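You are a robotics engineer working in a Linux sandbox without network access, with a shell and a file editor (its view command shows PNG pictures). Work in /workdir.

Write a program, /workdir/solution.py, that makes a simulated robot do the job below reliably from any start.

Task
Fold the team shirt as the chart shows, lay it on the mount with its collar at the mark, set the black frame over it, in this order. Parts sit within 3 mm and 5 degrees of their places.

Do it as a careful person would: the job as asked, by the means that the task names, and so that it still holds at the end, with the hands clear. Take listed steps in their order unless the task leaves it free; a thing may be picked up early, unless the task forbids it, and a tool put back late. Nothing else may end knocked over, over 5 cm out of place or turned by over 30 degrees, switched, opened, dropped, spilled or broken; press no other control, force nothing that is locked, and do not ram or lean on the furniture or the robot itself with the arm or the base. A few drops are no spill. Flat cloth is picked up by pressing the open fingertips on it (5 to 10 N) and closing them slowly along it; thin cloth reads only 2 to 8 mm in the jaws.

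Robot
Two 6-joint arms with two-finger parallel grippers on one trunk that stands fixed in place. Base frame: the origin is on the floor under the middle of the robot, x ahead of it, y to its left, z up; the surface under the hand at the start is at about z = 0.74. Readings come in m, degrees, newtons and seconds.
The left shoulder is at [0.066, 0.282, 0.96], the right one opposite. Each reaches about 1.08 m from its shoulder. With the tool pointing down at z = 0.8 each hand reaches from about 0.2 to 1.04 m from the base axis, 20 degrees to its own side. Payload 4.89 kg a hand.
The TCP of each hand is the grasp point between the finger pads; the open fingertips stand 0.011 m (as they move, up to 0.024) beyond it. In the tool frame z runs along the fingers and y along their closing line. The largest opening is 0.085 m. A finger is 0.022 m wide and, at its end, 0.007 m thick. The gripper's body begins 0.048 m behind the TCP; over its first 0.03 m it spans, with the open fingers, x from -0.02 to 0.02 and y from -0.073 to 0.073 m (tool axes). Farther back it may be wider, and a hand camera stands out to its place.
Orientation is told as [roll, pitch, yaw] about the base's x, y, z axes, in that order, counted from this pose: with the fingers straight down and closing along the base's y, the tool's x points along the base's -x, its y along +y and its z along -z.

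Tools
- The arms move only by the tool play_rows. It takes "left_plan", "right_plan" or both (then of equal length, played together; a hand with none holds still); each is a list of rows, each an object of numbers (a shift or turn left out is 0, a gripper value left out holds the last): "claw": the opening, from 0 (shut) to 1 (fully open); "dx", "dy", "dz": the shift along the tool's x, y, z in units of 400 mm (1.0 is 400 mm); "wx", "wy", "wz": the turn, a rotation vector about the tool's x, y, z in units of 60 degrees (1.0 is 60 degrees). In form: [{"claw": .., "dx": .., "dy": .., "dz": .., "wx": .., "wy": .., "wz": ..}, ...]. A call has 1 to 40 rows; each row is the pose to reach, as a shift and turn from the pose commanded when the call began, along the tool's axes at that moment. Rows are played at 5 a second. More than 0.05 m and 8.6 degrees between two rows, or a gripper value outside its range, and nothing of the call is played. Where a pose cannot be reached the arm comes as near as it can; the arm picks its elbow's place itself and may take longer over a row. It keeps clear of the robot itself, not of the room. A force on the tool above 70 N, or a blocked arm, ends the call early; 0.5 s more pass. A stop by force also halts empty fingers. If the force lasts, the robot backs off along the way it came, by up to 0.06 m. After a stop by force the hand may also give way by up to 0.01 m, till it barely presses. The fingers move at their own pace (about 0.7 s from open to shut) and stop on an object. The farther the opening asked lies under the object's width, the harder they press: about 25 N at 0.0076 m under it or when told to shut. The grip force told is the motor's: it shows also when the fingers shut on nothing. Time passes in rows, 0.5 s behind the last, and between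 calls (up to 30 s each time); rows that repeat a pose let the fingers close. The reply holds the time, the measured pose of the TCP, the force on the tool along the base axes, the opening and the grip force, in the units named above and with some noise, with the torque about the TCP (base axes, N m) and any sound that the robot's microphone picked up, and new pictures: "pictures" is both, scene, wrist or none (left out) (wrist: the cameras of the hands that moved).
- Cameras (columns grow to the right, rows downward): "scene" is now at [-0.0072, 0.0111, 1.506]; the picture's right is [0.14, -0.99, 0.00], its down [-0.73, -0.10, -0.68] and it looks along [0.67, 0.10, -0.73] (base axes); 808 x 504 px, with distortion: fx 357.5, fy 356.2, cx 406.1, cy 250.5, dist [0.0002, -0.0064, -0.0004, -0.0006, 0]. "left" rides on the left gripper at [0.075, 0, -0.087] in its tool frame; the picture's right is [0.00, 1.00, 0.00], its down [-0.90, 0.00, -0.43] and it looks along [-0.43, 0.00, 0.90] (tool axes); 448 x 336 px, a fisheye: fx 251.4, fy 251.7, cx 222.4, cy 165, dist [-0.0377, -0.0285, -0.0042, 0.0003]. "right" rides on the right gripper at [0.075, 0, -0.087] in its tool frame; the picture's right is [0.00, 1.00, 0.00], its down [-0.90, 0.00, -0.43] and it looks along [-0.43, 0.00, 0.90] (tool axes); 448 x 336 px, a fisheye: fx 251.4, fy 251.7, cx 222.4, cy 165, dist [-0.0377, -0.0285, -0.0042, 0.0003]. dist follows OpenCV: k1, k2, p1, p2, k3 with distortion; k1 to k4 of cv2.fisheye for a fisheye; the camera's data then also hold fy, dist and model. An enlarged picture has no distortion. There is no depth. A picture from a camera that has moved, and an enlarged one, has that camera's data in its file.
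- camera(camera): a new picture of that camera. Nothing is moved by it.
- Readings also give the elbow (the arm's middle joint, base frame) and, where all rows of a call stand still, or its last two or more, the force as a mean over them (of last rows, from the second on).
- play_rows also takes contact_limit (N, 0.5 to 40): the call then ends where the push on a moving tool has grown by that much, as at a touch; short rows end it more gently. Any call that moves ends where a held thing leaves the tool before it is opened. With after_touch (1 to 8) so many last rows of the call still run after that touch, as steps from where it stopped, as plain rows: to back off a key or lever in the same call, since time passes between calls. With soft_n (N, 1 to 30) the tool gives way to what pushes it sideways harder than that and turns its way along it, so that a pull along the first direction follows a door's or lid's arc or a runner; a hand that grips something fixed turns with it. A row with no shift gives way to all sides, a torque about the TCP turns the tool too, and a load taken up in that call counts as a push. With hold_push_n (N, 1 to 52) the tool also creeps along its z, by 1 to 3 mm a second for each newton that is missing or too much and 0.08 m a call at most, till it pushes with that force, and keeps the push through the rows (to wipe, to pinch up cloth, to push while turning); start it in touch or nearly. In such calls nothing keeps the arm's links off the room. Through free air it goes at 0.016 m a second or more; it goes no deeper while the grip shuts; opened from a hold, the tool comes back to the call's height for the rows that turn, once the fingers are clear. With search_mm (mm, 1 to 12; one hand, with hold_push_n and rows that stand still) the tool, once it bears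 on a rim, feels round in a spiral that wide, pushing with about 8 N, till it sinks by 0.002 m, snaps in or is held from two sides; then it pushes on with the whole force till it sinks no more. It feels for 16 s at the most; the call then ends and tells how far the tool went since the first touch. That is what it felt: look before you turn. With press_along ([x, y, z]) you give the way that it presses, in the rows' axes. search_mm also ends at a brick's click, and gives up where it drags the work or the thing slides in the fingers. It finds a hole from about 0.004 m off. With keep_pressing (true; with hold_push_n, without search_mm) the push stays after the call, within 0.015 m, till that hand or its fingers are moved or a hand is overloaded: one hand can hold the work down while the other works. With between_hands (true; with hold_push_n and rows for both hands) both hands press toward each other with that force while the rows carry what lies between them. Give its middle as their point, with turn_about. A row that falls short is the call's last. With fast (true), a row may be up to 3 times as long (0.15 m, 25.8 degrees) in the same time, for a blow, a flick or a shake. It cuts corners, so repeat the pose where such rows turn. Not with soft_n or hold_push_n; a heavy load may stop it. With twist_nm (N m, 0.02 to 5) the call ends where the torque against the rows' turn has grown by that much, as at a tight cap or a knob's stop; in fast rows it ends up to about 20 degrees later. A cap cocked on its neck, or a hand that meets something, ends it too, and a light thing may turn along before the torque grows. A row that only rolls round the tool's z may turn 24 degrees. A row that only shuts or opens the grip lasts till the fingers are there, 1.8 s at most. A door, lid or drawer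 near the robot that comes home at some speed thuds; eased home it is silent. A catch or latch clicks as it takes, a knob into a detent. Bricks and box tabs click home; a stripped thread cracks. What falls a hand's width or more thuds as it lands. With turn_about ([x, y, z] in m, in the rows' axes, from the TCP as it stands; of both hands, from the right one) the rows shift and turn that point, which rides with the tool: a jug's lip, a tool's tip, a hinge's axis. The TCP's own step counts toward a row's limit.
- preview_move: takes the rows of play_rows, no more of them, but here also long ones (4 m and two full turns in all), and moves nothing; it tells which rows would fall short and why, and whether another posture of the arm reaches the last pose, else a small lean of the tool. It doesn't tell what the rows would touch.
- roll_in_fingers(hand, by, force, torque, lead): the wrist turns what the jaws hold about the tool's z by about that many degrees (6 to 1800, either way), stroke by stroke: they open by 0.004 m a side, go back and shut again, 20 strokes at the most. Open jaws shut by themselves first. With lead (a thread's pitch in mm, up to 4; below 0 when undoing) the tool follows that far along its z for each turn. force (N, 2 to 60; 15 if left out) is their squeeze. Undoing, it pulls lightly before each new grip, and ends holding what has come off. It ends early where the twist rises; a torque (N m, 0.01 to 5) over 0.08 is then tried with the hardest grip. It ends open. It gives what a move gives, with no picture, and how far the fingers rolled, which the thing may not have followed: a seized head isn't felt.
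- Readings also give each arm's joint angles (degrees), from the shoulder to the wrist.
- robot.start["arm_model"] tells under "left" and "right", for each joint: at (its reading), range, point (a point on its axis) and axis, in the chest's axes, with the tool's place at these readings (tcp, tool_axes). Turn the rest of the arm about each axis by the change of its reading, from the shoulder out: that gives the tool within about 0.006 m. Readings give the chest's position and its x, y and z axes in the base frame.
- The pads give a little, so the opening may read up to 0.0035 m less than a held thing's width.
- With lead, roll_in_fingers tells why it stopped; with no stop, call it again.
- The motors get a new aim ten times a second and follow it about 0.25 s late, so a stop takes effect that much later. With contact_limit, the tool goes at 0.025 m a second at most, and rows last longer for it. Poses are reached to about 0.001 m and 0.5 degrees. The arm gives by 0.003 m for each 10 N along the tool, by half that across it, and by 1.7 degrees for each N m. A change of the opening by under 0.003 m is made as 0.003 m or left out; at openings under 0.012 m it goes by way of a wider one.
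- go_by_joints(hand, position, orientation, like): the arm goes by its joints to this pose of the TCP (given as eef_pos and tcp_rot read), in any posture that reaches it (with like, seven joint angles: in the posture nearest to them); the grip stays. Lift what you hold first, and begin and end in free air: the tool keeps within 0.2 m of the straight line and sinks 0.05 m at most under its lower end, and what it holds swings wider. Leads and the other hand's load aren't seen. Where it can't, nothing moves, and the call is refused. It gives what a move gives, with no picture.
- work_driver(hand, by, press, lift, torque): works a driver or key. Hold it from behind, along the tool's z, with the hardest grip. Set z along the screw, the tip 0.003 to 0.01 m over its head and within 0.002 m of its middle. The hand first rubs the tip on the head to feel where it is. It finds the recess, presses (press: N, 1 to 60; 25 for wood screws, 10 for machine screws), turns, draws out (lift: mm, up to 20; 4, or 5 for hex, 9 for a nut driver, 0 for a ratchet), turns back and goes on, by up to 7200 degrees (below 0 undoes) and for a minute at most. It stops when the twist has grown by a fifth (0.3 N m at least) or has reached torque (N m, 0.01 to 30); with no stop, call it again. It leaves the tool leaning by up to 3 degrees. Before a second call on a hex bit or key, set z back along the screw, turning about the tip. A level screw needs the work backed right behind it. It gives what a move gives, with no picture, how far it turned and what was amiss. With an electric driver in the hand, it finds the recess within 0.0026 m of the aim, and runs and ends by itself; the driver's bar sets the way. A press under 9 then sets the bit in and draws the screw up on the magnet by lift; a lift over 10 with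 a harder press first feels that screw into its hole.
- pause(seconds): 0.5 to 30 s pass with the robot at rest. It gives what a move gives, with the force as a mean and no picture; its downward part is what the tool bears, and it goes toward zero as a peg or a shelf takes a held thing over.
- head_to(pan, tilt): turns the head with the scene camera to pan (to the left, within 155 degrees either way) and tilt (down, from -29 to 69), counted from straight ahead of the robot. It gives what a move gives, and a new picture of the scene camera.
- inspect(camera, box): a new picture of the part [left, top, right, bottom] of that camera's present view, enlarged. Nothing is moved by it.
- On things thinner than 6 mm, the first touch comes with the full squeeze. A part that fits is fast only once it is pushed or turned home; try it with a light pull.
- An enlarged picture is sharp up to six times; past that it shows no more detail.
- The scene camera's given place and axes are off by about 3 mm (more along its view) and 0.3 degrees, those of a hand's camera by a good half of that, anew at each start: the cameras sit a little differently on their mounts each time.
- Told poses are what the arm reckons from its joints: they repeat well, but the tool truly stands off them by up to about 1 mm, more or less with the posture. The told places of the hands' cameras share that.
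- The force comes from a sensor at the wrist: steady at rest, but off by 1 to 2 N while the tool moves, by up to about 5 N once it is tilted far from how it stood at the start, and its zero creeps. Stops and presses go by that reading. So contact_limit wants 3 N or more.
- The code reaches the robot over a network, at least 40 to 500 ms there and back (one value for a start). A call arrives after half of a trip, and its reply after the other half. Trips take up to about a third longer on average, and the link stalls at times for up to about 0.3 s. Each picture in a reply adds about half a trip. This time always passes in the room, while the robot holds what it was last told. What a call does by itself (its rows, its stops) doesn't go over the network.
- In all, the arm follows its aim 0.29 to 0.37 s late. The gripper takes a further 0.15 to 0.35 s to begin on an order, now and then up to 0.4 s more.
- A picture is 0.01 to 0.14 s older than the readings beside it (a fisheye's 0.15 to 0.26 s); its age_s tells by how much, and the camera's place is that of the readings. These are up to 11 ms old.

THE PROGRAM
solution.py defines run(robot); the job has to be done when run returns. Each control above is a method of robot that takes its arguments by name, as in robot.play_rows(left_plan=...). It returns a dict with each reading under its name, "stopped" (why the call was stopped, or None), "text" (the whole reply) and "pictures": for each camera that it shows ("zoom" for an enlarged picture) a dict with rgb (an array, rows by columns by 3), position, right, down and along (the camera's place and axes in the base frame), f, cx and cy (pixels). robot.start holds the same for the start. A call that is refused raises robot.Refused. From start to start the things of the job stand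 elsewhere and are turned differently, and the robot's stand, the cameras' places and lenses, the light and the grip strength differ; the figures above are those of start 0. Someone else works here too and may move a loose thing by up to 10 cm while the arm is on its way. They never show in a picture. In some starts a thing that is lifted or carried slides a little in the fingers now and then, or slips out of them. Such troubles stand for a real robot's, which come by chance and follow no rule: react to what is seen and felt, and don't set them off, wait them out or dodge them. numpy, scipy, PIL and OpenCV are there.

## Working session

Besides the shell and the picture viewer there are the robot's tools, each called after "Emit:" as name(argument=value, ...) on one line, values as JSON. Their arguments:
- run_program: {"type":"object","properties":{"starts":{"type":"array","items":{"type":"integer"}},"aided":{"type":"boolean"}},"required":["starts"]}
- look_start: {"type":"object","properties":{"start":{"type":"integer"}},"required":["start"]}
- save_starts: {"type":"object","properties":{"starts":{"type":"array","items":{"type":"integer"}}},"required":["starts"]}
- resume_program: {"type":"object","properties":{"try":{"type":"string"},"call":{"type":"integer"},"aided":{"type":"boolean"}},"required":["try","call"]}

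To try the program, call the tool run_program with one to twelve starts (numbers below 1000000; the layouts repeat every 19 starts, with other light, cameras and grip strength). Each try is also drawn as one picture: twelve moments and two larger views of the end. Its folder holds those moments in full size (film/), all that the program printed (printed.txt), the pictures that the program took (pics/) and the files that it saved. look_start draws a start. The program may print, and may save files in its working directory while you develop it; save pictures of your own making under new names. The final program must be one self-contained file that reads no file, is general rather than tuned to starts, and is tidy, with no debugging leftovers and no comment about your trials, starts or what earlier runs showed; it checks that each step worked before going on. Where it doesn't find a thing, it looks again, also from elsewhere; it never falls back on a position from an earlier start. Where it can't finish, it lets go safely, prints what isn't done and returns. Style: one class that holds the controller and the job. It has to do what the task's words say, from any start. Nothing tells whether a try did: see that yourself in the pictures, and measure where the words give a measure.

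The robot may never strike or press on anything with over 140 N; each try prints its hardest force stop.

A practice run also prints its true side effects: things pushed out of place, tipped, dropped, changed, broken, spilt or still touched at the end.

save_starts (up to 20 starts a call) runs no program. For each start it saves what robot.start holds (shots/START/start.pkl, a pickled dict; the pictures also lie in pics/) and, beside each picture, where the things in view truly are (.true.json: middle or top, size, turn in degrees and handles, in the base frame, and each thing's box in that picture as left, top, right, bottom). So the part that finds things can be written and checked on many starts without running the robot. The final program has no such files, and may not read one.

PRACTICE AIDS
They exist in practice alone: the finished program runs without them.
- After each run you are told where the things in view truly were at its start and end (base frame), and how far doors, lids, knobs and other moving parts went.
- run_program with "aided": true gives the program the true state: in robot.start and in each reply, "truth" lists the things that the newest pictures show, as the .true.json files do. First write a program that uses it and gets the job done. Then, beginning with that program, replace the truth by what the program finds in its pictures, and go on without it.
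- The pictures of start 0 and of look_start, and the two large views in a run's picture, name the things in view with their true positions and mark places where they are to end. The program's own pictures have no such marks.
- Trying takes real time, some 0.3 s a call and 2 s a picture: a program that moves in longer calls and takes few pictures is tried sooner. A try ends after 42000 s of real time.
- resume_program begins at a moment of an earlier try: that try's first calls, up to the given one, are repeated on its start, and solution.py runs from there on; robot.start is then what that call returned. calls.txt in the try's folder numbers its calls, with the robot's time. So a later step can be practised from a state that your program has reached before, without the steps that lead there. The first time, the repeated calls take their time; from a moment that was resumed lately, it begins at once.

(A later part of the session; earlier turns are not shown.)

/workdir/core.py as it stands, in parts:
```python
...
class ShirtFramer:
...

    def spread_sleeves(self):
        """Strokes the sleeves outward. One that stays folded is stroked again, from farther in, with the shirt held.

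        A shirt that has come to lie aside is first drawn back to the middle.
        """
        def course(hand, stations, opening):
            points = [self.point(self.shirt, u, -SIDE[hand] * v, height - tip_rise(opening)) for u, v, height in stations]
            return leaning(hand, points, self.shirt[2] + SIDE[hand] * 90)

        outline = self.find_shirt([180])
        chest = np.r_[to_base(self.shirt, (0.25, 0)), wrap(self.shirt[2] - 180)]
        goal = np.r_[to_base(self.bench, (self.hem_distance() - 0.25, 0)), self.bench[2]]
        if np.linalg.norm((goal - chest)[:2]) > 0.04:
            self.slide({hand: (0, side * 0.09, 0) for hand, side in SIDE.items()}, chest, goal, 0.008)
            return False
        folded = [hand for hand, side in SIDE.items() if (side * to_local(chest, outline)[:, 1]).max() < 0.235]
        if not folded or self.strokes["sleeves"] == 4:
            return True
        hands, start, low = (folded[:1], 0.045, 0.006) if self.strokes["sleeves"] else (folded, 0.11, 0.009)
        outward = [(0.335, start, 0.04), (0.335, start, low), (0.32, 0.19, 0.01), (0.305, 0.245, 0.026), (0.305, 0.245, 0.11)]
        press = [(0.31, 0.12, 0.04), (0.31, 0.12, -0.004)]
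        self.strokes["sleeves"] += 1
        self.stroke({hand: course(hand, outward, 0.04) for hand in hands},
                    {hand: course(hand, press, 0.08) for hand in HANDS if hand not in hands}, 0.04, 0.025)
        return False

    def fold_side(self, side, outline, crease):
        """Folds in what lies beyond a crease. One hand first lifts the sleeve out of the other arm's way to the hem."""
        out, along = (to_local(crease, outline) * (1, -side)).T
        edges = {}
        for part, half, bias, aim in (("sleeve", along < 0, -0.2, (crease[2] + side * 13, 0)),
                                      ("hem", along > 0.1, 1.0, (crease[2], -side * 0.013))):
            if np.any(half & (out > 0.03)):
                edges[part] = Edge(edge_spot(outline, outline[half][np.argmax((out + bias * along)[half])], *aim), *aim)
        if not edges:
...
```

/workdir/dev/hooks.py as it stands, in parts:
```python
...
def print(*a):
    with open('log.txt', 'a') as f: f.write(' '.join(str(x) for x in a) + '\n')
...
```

Emit:
run_program(starts=[1075,1094,1078,1097,1076,1079,1069,1071,1072,1073,1067,1065])

```text
start 1075: the program ran to its end; ended at 839 s after 315 calls; force stops 0; side effects: none; picture: runs/030_start1075/film.png
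truly, at the start (base frame, m): red team shirt middle [0.834, -0.197, 0.742], its own corners (two of the hem, then the upper outer ends) [[0.61, -0.02, 0.742], [0.595, -0.352, 0.742], [0.937, -0.454, 0.743], [0.96, 0.05, 0.743]], the middle of its top edge [1.037, -0.206, 0.742], 100% lying open; black box frame middle [0.825, 0.265, 0.78], turned 164.0 degrees
truly, at the end (base frame, m): red team shirt middle [0.718, -0.618, 0.767], its own corners (two of the hem, then the upper outer ends) [[0.805, -0.597, 0.765], [0.796, -0.648, 0.762], [0.759, -0.555, 0.766], [0.739, -0.644, 0.769]], the middle of its top edge [0.831, -0.642, 0.758], 27% lying open; black box frame middle [0.732, -0.619, 0.788], turned -97.0 degrees
truly, parts that move: white mailer left inner wall turns from 90 (shut) to 0 (open) degrees: -0 at the start, -0 to -0 on the way, -0 at the end
The folded shirt measures 227 by 183 mm, within the chart's leeway.

start 1094: the program ran to its end; ended at 749 s after 295 calls; force stops 0; side effects: none; picture: runs/030_start1094/film.png
truly, at the start (base frame, m): red team shirt middle [0.834, -0.197, 0.742], its own corners (two of the hem, then the upper outer ends) [[0.61, -0.02, 0.742], [0.595, -0.353, 0.742], [0.937, -0.455, 0.743], [0.96, 0.05, 0.743]], the middle of its top edge [1.037, -0.207, 0.742], 100% lying open; black box frame middle [0.825, 0.264, 0.78], turned 164.0 degrees; shirt mount middle [0.737, -0.62, 0.748], turned -96.0 degrees
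truly, at the end (base frame, m): red team shirt middle [0.721, -0.618, 0.768], its own corners (two of the hem, then the upper outer ends) [[0.833, -0.599, 0.775], [0.82, -0.657, 0.766], [0.746, -0.564, 0.765], [0.725, -0.653, 0.77]], the middle of its top edge [0.825, -0.633, 0.763], 26% lying open; black box frame middle [0.734, -0.619, 0.788], turned -96.0 degrees
truly, parts that move: white mailer left inner wall turns from 90 (shut) to 0 (open) degrees: -0 at the start, -0 to -0 on the way, -0 at the end
The folded shirt measures 218 by 182 mm, within the chart's leeway.

start 1078: the program ran to its end; ended at 686 s after 253 calls; force stops 0; side effects: none; picture: runs/030_start1078/film.png
truly, at the start (base frame, m): red team shirt middle [0.776, 0.06, 0.742], its own corners (two of the hem, then the upper outer ends) [[0.52, 0.187, 0.742], [0.574, -0.141, 0.742], [0.93, -0.17, 0.743], [0.848, 0.328, 0.743]], the middle of its top edge [0.976, 0.093, 0.742], 100% lying open; black box frame middle [0.722, 0.523, 0.78], turned 163.0 degrees; shirt mount middle [0.769, -0.373, 0.748], turned -84.0 degrees
truly, at the end (base frame, m): red team shirt middle [0.754, -0.375, 0.767], its own corners (two of the hem, then the upper outer ends) [[0.84, -0.336, 0.766], [0.852, -0.399, 0.769], [0.775, -0.311, 0.766], [0.784, -0.405, 0.768]], the middle of its top edge [0.866, -0.361, 0.758], 27% lying open; black box frame middle [0.768, -0.375, 0.788], turned -84.0 degrees
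truly, parts that move: white mailer left inner wall turns from 90 (shut) to 0 (open) degrees: -0 at the start, -0 to -0 on the way, -0 at the end; white mailer left wall top turns from 90 (shut) to 0 (open) degrees: -0 at the start, -0 to -0 on the way, -0 at the end; white mailer left outer wall turns from 90 (shut) to 0 (open) degrees: 0 at the start, 0 to 0 on the way, 0 at the end; white mailer left back ear turns from 90 (shut) to 0 (open) degrees: 0 at the start, 0 to 0 on the way, 0 at the end; white mailer left front ear turns from 90 (shut) to 0 (open) degrees: 0 at the start, 0 to 0 on the way, 0 at the end; white mailer left lid wing turns from 90 (shut) to 0 (open) degrees: 0 at the start, 0 to 0 on the way, 0 at the end
The folded shirt measures 229 by 189 mm, within the chart's leeway.

start 1097: the program ran to its end; ended at 675 s after 251 calls; force stops 0; side effects: none; picture: runs/030_start1097/film.png
truly, at the start (base frame, m): red team shirt middle [0.776, 0.06, 0.742], its own corners (two of the hem, then the upper outer ends) [[0.52, 0.187, 0.742], [0.574, -0.141, 0.742], [0.93, -0.17, 0.743], [0.848, 0.328, 0.743]], the middle of its top edge [0.976, 0.093, 0.742], 100% lying open; black box frame middle [0.722, 0.523, 0.78], turned 163.0 degrees; shirt mount middle [0.769, -0.373, 0.748], turned -84.0 degrees
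truly, at the end (base frame, m): red team shirt middle [0.756, -0.371, 0.768], its own corners (two of the hem, then the upper outer ends) [[0.857, -0.34, 0.772], [0.857, -0.384, 0.769], [0.757, -0.301, 0.765], [0.768, -0.389, 0.768]], the middle of its top edge [0.861, -0.364, 0.773], 26% lying open; black box frame middle [0.766, -0.372, 0.788], turned -84.0 degrees
truly, parts that move: white mailer left inner wall turns from 90 (shut) to 0 (open) degrees: -0 at the start, -0 to -0 on the way, -0 at the end; white mailer left wall top turns from 90 (shut) to 0 (open) degrees: -0 at the start, -0 to -0 on the way, -0 at the end; white mailer left outer wall turns from 90 (shut) to 0 (open) degrees: 0 at the start, 0 to 0 on the way, 0 at the end; white mailer left back ear turns from 90 (shut) to 0 (open) degrees: 0 at the start, 0 to 0 on the way, 0 at the end; white mailer left front ear turns from 90 (shut) to 0 (open) degrees: 0 at the start, 0 to 0 on the way, 0 at the end; white mailer left lid wing turns from 90 (shut) to 0 (open) degrees: 0 at the start, 0 to 0 on the way, 0 at the end
The folded shirt measures 214 by 179 mm, within the chart's leeway.

start 1076: the program ran to its end; ended at 675 s after 260 calls; force stops 0; side effects: none; picture: runs/030_start1076/film.png
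truly, at the start (base frame, m): red team shirt middle [0.823, -0.032, 0.742], its own corners (two of the hem, then the upper outer ends) [[0.573, 0.108, 0.742], [0.611, -0.223, 0.742], [0.965, -0.269, 0.743], [0.908, 0.232, 0.743]], the middle of its top edge [1.024, -0.009, 0.742], 100% lying open; black box frame middle [0.821, 0.475, 0.78], turned -50.0 degrees; shirt mount middle [0.808, -0.428, 0.748], turned -87.0 degrees
truly, at the end (base frame, m): red team shirt middle [0.793, -0.423, 0.767], its own corners (two of the hem, then the upper outer ends) [[0.879, -0.404, 0.769], [0.885, -0.447, 0.768], [0.815, -0.352, 0.766], [0.809, -0.441, 0.769]], the middle of its top edge [0.908, -0.414, 0.758], 28% lying open; black box frame middle [0.806, -0.427, 0.788], turned 93.0 degrees
truly, parts that move: white mailer left inner wall turns from 90 (shut) to 0 (open) degrees: -0 at the start, -0 to -0 on the way, -0 at the end; white mailer left wall top turns from 90 (shut) to 0 (open) degrees: -0 at the start, -0 to -0 on the way, -0 at the end; white mailer left outer wall turns from 90 (shut) to 0 (open) degrees: 0 at the start, 0 to 0 on the way, 0 at the end; white mailer left back ear turns from 90 (shut) to 0 (open) degrees: 0 at the start, 0 to 0 on the way, 0 at the end; white mailer left front ear turns from 90 (shut) to 0 (open) degrees: 0 at the start, 0 to 0 on the way, 0 at the end; white mailer left lid wing turns from 90 (shut) to 0 (open) degrees: 0 at the start, 0 to 0 on the way, 0 at the end
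The folded shirt measures 228 by 187 mm, within the chart's leeway.

start 1079: the program ran to its end; ended at 712 s after 267 calls; force stops 0; side effects: none; picture: runs/030_start1079/film.png
truly, at the start (base frame, m): red team shirt middle [0.83, 0.134, 0.742], its own corners (two of the hem, then the upper outer ends) [[0.573, 0.259, 0.742], [0.63, -0.07, 0.742], [0.986, -0.096, 0.743], [0.9, 0.402, 0.743]], the middle of its top edge [1.03, 0.168, 0.742], 100% lying open; black box frame middle [0.694, 0.605, 0.78], turned -160.0 degrees; shirt mount middle [0.826, -0.3, 0.748], turned -83.0 degrees
truly, at the end (base frame, m): red team shirt middle [0.811, -0.297, 0.767], its own corners (two of the hem, then the upper outer ends) [[0.91, -0.255, 0.766], [0.916, -0.325, 0.766], [0.826, -0.244, 0.765], [0.83, -0.33, 0.767]], the middle of its top edge [0.916, -0.284, 0.763], 27% lying open; black box frame middle [0.825, -0.299, 0.788], turned -83.0 degrees
truly, parts that move: white mailer left inner wall turns from 90 (shut) to 0 (open) degrees: -0 at the start, -0 to -0 on the way, -0 at the end; white mailer left wall top turns from 90 (shut) to 0 (open) degrees: -0 at the start, -0 to -0 on the way, -0 at the end; white mailer left outer wall turns from 90 (shut) to 0 (open) degrees: 0 at the start, 0 to 0 on the way, 0 at the end; white mailer left back ear turns from 90 (shut) to 0 (open) degrees: 0 at the start, 0 to 0 on the way, 0 at the end; white mailer left front ear turns from 90 (shut) to 0 (open) degrees: 0 at the start, 0 to 0 on the way, 0 at the end; white mailer left lid wing turns from 90 (shut) to 0 (open) degrees: 0 at the start, 0 to 0 on the way, 0 at the end
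The collar's right end falls 6 mm short, and is stroked out.
The folded shirt measures 223 by 191 mm, within the chart's leeway.

start 1069: the program ran to its end; ended at 646 s after 251 calls; force stops 0; side effects: none; picture: runs/030_start1069/film.png
truly, at the start (base frame, m): red team shirt middle [0.763, 0.083, 0.742], its own corners (two of the hem, then the upper outer ends) [[0.52, 0.232, 0.742], [0.544, -0.1, 0.742], [0.896, -0.161, 0.743], [0.86, 0.343, 0.743]], the middle of its top edge [0.966, 0.097, 0.742], 100% lying open; black box frame middle [0.736, 0.557, 0.78], turned -51.0 degrees; shirt mount middle [0.717, -0.348, 0.748], turned -89.0 degrees
truly, at the end (base frame, m): red team shirt middle [0.705, -0.344, 0.768], its own corners (two of the hem, then the upper outer ends) [[0.798, -0.319, 0.766], [0.79, -0.378, 0.77], [0.729, -0.281, 0.765], [0.724, -0.379, 0.773]], the middle of its top edge [0.816, -0.34, 0.758], 26% lying open; black box frame middle [0.717, -0.347, 0.788], turned 91.0 degrees
truly, parts that move: white mailer left inner wall turns from 90 (shut) to 0 (open) degrees: -0 at the start, -0 to -0 on the way, -0 at the end; white mailer left wall top turns from 90 (shut) to 0 (open) degrees: -0 at the start, -0 to -0 on the way, -0 at the end; white mailer left outer wall turns from 90 (shut) to 0 (open) degrees: 0 at the start, 0 to 0 on the way, 0 at the end; white mailer left back ear turns from 90 (shut) to 0 (open) degrees: 0 at the start, 0 to 0 on the way, 0 at the end; white mailer left front ear turns from 90 (shut) to 0 (open) degrees: 0 at the start, 0 to 0 on the way, 0 at the end; white mailer left lid wing turns from 90 (shut) to 0 (open) degrees: 0 at the start, 0 to 0 on the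 way, 0 at the end
The folded shirt measures 228 by 185 mm, within the chart's leeway.

start 1071: the program ran to its end; ended at 833 s after 287 calls; force stops 0; side effects: none; picture: runs/030_start1071/film.png
truly, at the start (base frame, m): red team shirt middle [0.725, 0.11, 0.742], its own corners (two of the hem, then the upper outer ends) [[0.469, 0.235, 0.742], [0.525, -0.093, 0.742], [0.881, -0.119, 0.743], [0.796, 0.378, 0.743]], the middle of its top edge [0.925, 0.144, 0.742], 100% lying open; black box frame middle [0.605, 0.569, 0.78], turned -118.0 degrees; shirt mount middle [0.722, -0.323, 0.748], turned -83.0 degrees
truly, at the end (base frame, m): red team shirt middle [0.711, -0.32, 0.768], its own corners (two of the hem, then the upper outer ends) [[0.812, -0.284, 0.768], [0.815, -0.332, 0.769], [0.72, -0.252, 0.764], [0.727, -0.355, 0.772]], the middle of its top edge [0.815, -0.301, 0.764], 25% lying open; black box frame middle [0.722, -0.323, 0.788], turned -83.0 degrees
truly, parts that move: white mailer left inner wall turns from 90 (shut) to 0 (open) degrees: -0 at the start, -0 to -0 on the way, -0 at the end; white mailer left wall top turns from 90 (shut) to 0 (open) degrees: -0 at the start, -0 to -0 on the way, -0 at the end; white mailer left outer wall turns from 90 (shut) to 0 (open) degrees: 0 at the start, 0 to 0 on the way, 0 at the end; white mailer left back ear turns from 90 (shut) to 0 (open) degrees: 0 at the start, 0 to 0 on the way, 0 at the end; white mailer left front ear turns from 90 (shut) to 0 (open) degrees: 0 at the start, 0 to 0 on the way, 0 at the end; white mailer left lid wing turns from 90 (shut) to 0 (open) degrees: 0 at the start, 0 to 0 on the way, 0 at the end
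Setback: the hands have no hold.
The folded shirt measures 217 by 180 mm, within the chart's leeway.

start 1072: the program ran to its end; ended at 650 s after 253 calls; force stops 0; side effects: none; picture: runs/030_start1072/film.png
truly, at the start (base frame, m): red team shirt middle [0.752, 0.13, 0.742], its own corners (two of the hem, then the upper outer ends) [[0.499, 0.26, 0.742], [0.548, -0.069, 0.742], [0.903, -0.103, 0.743], [0.828, 0.396, 0.743]], the middle of its top edge [0.953, 0.16, 0.742], 100% lying open; black box frame middle [0.721, 0.566, 0.78], turned 95.0 degrees; shirt mount middle [0.74, -0.304, 0.748], turned -84.0 degrees
truly, at the end (base frame, m): red team shirt middle [0.727, -0.302, 0.768], its own corners (two of the hem, then the upper outer ends) [[0.823, -0.269, 0.766], [0.827, -0.329, 0.766], [0.749, -0.243, 0.764], [0.742, -0.323, 0.77]], the middle of its top edge [0.837, -0.291, 0.761], 26% lying open; black box frame middle [0.74, -0.303, 0.788], turned 95.0 degrees
truly, parts that move: white mailer left inner wall turns from 90 (shut) to 0 (open) degrees: -0 at the start, -0 to -0 on the way, -0 at the end; white mailer left wall top turns from 90 (shut) to 0 (open) degrees: -0 at the start, -0 to -0 on the way, -0 at the end; white mailer left outer wall turns from 90 (shut) to 0 (open) degrees: 0 at the start, 0 to 0 on the way, 0 at the end; white mailer left back ear turns from 90 (shut) to 0 (open) degrees: 0 at the start, 0 to 0 on the way, 0 at the end; white mailer left front ear turns from 90 (shut) to 0 (open) degrees: 0 at the start, 0 to 0 on the way, 0 at the end; white mailer left lid wing turns from 90 (shut) to 0 (open) degrees: 0 at the start, 0 to 0 on the way, 0 at the end
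The folded shirt measures 223 by 183 mm, within the chart's leeway.

start 1073: the program ran to its end; ended at 660 s after 251 calls; force stops 0; side effects: none; picture: runs/030_start1073/film.png
truly, at the start (base frame, m): red team shirt middle [0.755, 0.017, 0.742], its own corners (two of the hem, then the upper outer ends) [[0.525, 0.186, 0.742], [0.522, -0.147, 0.742], [0.868, -0.236, 0.743], [0.872, 0.269, 0.743]], the middle of its top edge [0.958, 0.016, 0.742], 100% lying open; black box frame middle [0.72, 0.491, 0.78], turned 34.0 degrees; shirt mount middle [0.675, -0.409, 0.748], turned -93.0 degrees; shirt chart middle [1.035, -0.359, 0.873], turned -91.0 degrees
truly, at the end (base frame, m): red team shirt middle [0.662, -0.406, 0.767], its own corners (two of the hem, then the upper outer ends) [[0.763, -0.389, 0.767], [0.758, -0.45, 0.77], [0.686, -0.343, 0.765], [0.666, -0.468, 0.769]], the middle of its top edge [0.771, -0.405, 0.765], 27% lying open; black box frame middle [0.674, -0.408, 0.788], turned 87.0 degrees; shirt mount middle [0.673, -0.407, 0.748], turned -93.0 degrees
truly, parts that move: white mailer left inner wall turns from 90 (shut) to 0 (open) degrees: -0 at the start, -0 to -0 on the way, -0 at the end; white mailer left wall top turns from 90 (shut) to 0 (open) degrees: -0 at the start, -0 to -0 on the way, -0 at the end; white mailer left outer wall turns from 90 (shut) to 0 (open) degrees: 0 at the start, 0 to 0 on the way, 0 at the end; white mailer left back ear turns from 90 (shut) to 0 (open) degrees: 0 at the start, 0 to 0 on the way, 0 at the end; white mailer left lid wing turns from 90 (shut) to 0 (open) degrees: 0 at the start, 0 to 0 on the way, 0 at the end
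The folded shirt measures 223 by 185 mm, within the chart's leeway.

start 1067: the program ran to its end; ended at 630 s after 250 calls; force stops 0; side effects: none; picture: runs/030_start1067/film.png
truly, at the start (base frame, m): red team shirt middle [0.712, 0.017, 0.742], its own corners (two of the hem, then the upper outer ends) [[0.481, 0.186, 0.742], [0.478, -0.147, 0.742], [0.824, -0.236, 0.743], [0.829, 0.268, 0.743]], the middle of its top edge [0.914, 0.015, 0.742], 100% lying open; black box frame middle [0.698, 0.44, 0.78], turned 83.0 degrees; shirt mount middle [0.631, -0.409, 0.748], turned -94.0 degrees; shirt chart middle [1.002, -0.382, 0.873], turned -94.0 degrees
truly, at the end (base frame, m): red team shirt middle [0.614, -0.405, 0.768], its own corners (two of the hem, then the upper outer ends) [[0.713, -0.384, 0.769], [0.705, -0.434, 0.766], [0.646, -0.341, 0.764], [0.629, -0.438, 0.772]], the middle of its top edge [0.723, -0.409, 0.758], 27% lying open; black box frame middle [0.628, -0.408, 0.788], turned 86.0 degrees; shirt mount middle [0.627, -0.407, 0.748], turned -94.0 degrees
truly, parts that move: white mailer left inner wall turns from 90 (shut) to 0 (open) degrees: -0 at the start, -0 to -0 on the way, -0 at the end; white mailer left back ear turns from 90 (shut) to 0 (open) degrees: 0 at the start, 0 to 0 on the way, 0 at the end; white mailer left lid wing turns from 90 (shut) to 0 (open) degrees: 0 at the start, 0 to 0 on the way, 0 at the end; white mailer left outer wall turns from 90 (shut) to 0 (open) degrees: 0 at the start, 0 to 0 on the way, 0 at the end
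The folded shirt measures 221 by 179 mm, within the chart's leeway.

start 1065: the program ran to its end; ended at 702 s after 251 calls; force stops 0; side effects: none; picture: runs/030_start1065/film.png
truly, at the start (base frame, m): red team shirt middle [0.781, -0.073, 0.742], its own corners (two of the hem, then the upper outer ends) [[0.557, 0.103, 0.742], [0.542, -0.23, 0.742], [0.885, -0.33, 0.743], [0.906, 0.174, 0.743]], the middle of its top edge [0.984, -0.082, 0.742], 100% lying open; black box frame middle [0.775, 0.411, 0.78], turned -169.0 degrees; shirt mount middle [0.686, -0.497, 0.748], turned -95.0 degrees
truly, at the end (base frame, m): red team shirt middle [0.67, -0.494, 0.768], its own corners (two of the hem, then the upper outer ends) [[0.769, -0.476, 0.766], [0.765, -0.543, 0.765], [0.704, -0.435, 0.765], [0.685, -0.531, 0.77]], the middle of its top edge [0.779, -0.504, 0.758], 27% lying open; black box frame middle [0.682, -0.496, 0.788], turned -96.0 degrees; shirt mount middle [0.681, -0.495, 0.748], turned -96.0 degrees
truly, parts that move: white mailer left inner wall turns from 90 (shut) to 0 (open) degrees: -0 at the start, -0 to -0 on the way, -0 at the end; white mailer left wall top turns from 90 (shut) to 0 (open) degrees: -0 at the start, -0 to -0 on the way, -0 at the end; white mailer left outer wall turns from 90 (shut) to 0 (open) degrees: 0 at the start, 0 to 0 on the way, 0 at the end; white mailer left back ear turns from 90 (shut) to 0 (open) degrees: 0 at the start, 0 to 0 on the way, 0 at the end; white mailer left front ear turns from 90 (shut) to 0 (open) degrees: 0 at the start, 0 to 0 on the way, 0 at the end; white mailer left lid wing turns from 90 (shut) to 0 (open) degrees: 0 at the start, 0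 to 0 on the way, 0 at the end
The folded shirt measures 224 by 188 mm, within the chart's leeway.
```

```bash
cd /workdir; for d in runs/030_*; do k=dev/keep/$(basename $d); mkdir -p $k; cp -r $d/pics $d/calls.txt $d/printed.txt $d/film $k/ 2>/dev/null; done; OMP_NUM_THREADS=1 python3 dev/fin.py 30 6 laid,framed; ls dev/keep/030_start1071/pics | grep png | sed 's/.png//; s/_scene/s/; s/_zoom/z/; s/_left/L/; s/_right/R/' | tr '\n' ' '
```

```text
000L 000R 000s 002s 003z 005s 007s 009s 011s 012z 018L 018R 028s 029z 031s 032z 041s 042z 044s 045z 050R 060L 069s 070z 072s 073z 078L 087R 096s 097z 099s 100z 103R 106R 111L 111R 121s 122z 125R 128R 130s 133R 136R 138s 139z 142R 144R 154s 155z 158R 160R 164R 166R 174R 177R 194R 196R 199R 202R 212R 214R 216s 219L 221L 231s 234R 236R 239R 242R 252s 255R 257R 269s 272R 274R 277R 279R 290s 293R 295R 301s 304R 306R 315s 318R 320R 
```

View /tmp/m.png

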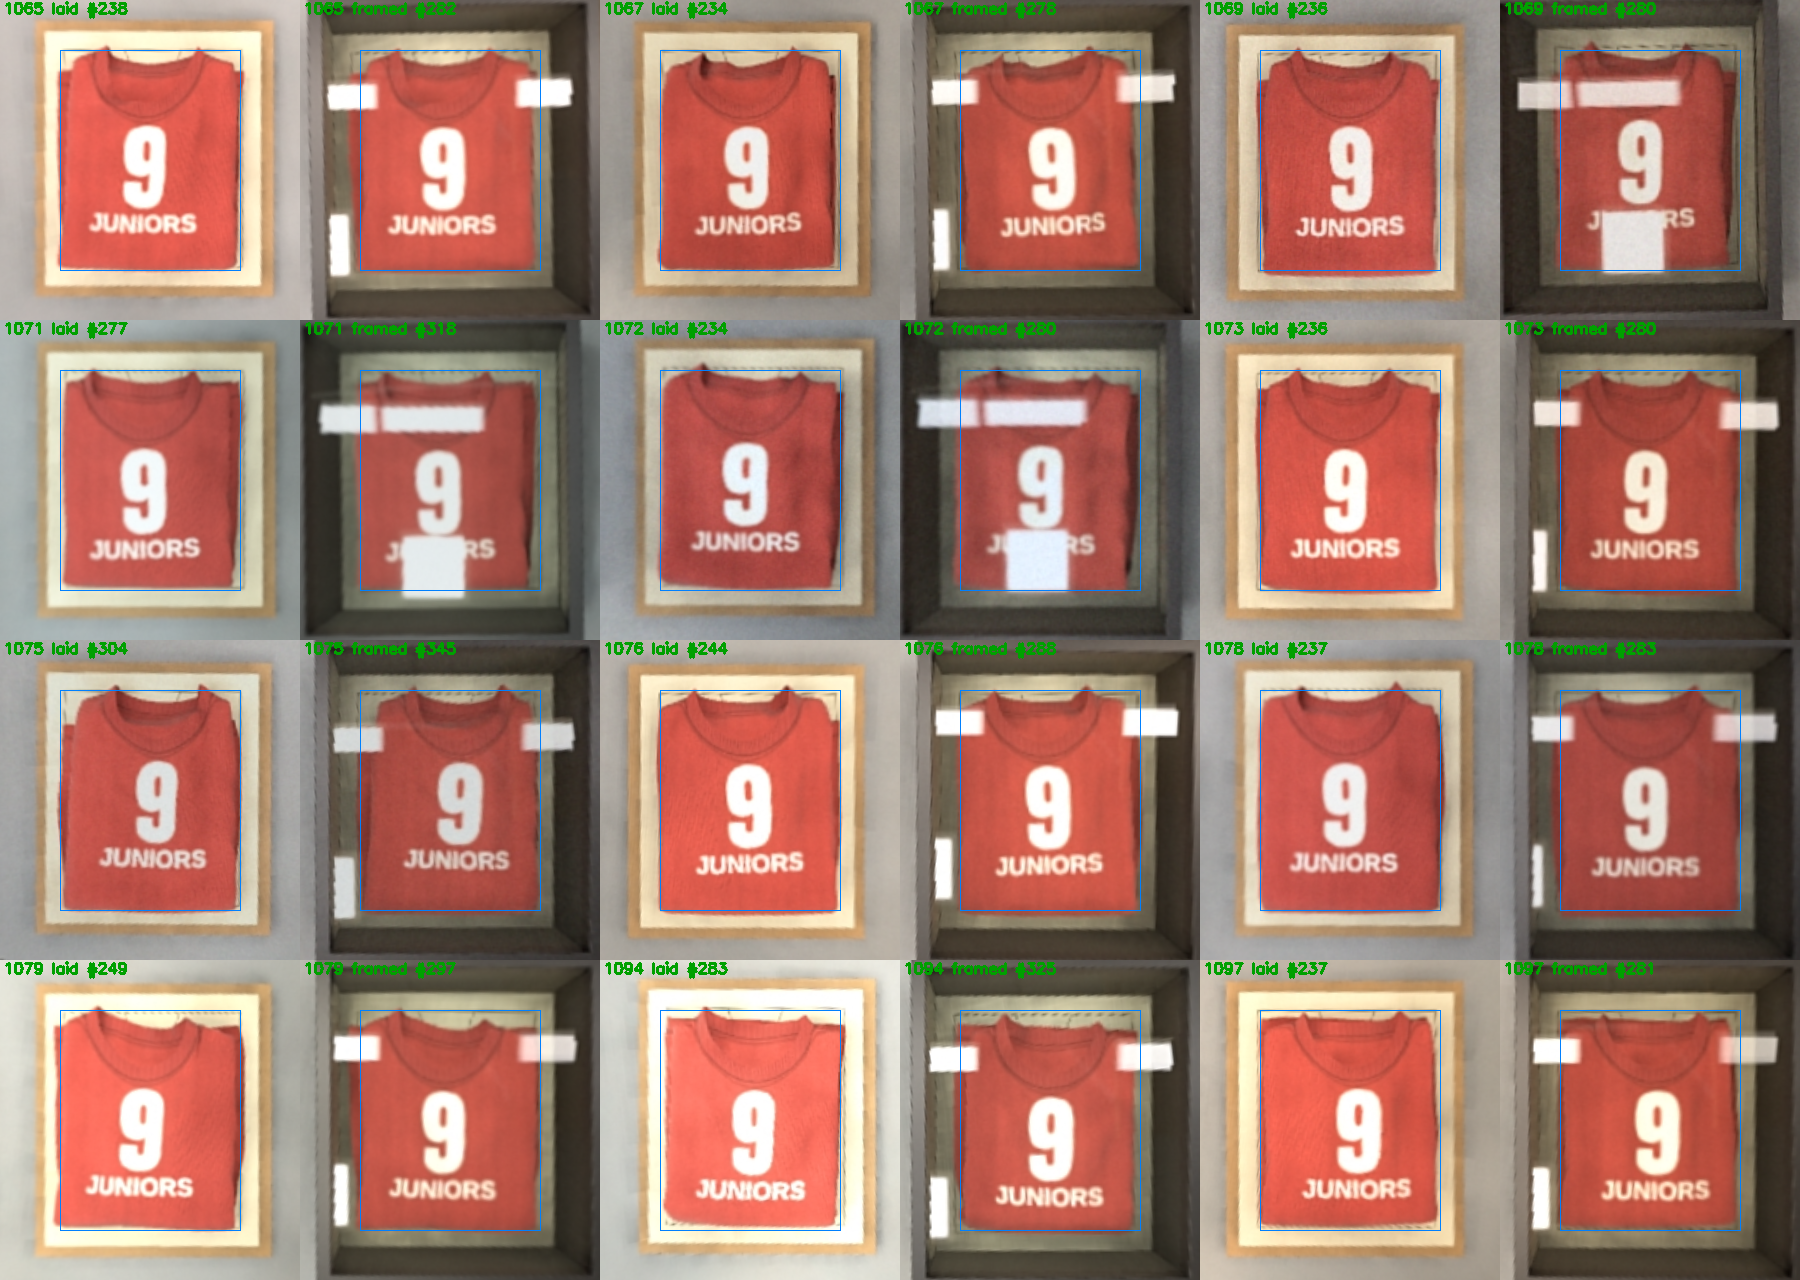

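```bash
cd /workdir && python3 - <<'E'
import cv2,numpy as np
d='dev/keep/030_start1071/pics/'
ims=[cv2.resize(cv2.imread(d+n+'_scene.png')[150:360,240:600],(480,280)) for n in ('231','252','269')]
cv2.imwrite('/tmp/m.png',np.hstack(ims))
E
sed -n 208,226p runs/030_start1071/calls.txt | sed 's/ s play_rows//' | tr '\n' ';'
```

```text
208 586.5;209 589.3;210 591.3;211 593.9;212 597.3;213 599.5;214 601.2;215 605.6;216 607.0 s head_to;217 609.9;218 615.1;219 616.3;220 623.1;221 624.3;222 631.6;223 634.4;224 637.1;225 638.4;226 640.4;
```

View /tmp/m.png

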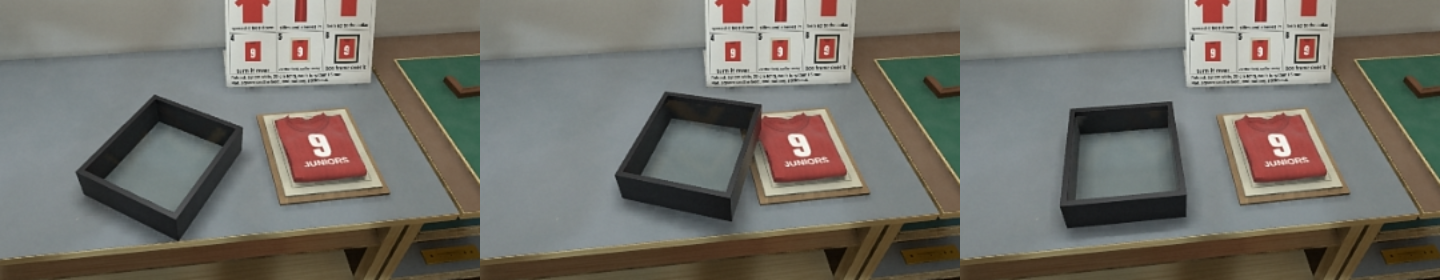

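```bash
cd /workdir && cmp core.py solution.py && python3 - <<'E'
import ast,re
s=open('solution.py').read(); t=ast.parse(s)
print('lines',s.count('\n'),'max len',max(map(len,s.splitlines())),'classes',[n.name for n in t.body if isinstance(n,ast.ClassDef)])
names=[n.name for n in ast.walk(t) if isinstance(n,ast.FunctionDef)]+[x.id for n in t.body if isinstance(n,ast.Assign) for x in n.targets]
print('unused',[n for n in names if len(re.findall(r'\b'+n+r'\b',s))<2])
print('file/debug words',re.findall(r'\bopen\(|truth|pickle|imwrite|imread|TODO|trial|\bos\.',s))
i=s.index('    def spread_sleeves('); print(s[i:s.index('    def fold_side(')])
E
```

```text
lines 1166 max len 130 classes ['ShirtFramer']
unused ['run', '__init__']
file/debug words []
    def spread_sleeves(self):
        """Strokes the sleeves outward. One that stays folded is stroked again, from farther in, with the shirt held.

        A shirt that has come to lie aside is first drawn back to the middle.
        """
        def course(hand, stations, opening):
            points = [self.point(self.shirt, u, -SIDE[hand] * v, height - tip_rise(opening)) for u, v, height in stations]
            return leaning(hand, points, self.shirt[2] + SIDE[hand] * 90)

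        outline = self.find_shirt([180])
        chest = np.r_[to_base(self.shirt, (0.25, 0)), wrap(self.shirt[2] - 180)]
        goal = np.r_[to_base(self.bench, (self.hem_distance() - 0.25, 0)), self.bench[2]]
        if np.linalg.norm((goal - chest)[:2]) > 0.04:
            self.slide({hand: (0, side * 0.09, 0) for hand, side in SIDE.items()}, chest, goal, 0.008)
            return False
        folded = [hand for hand, side in SIDE.items() if (side * to_local(chest, outline)[:, 1]).max() < 0.235]
        if not folded or self.strokes["sleeves"] == 4:
            return True
        hands, start, low = (folded[:1], 0.045, 0.006) if self.strokes["sleeves"] else (folded, 0.11, 0.009)
        outward = [(0.335, start, 0.04), (0.335, start, low), (0.32, 0.19, 0.01), (0.305, 0.245, 0.026), (0.305, 0.245, 0.11)]
        press = [(0.31, 0.12, 0.04), (0.31, 0.12, -0.004)]
        self.strokes["sleeves"] += 1
        self.stroke({hand: course(hand, outward, 0.04) for hand in hands},
                    {hand: course(hand, press, 0.08) for hand in HANDS if hand not in hands}, 0.04, 0.025)
        return False
```

```bash
cd /workdir && cmp solution.py core.py && cmp solution.py dev/core_030.py && wc solution.py && ls runs | tail -15
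```

```text
 1166  7744 62728 solution.py
027_start1040
028_start1037
029_start1037
030_start1065
030_start1067
030_start1069
030_start1071
030_start1072
030_start1073
030_start1075
030_start1076
030_start1078
030_start1079
030_start1094
030_start1097
```

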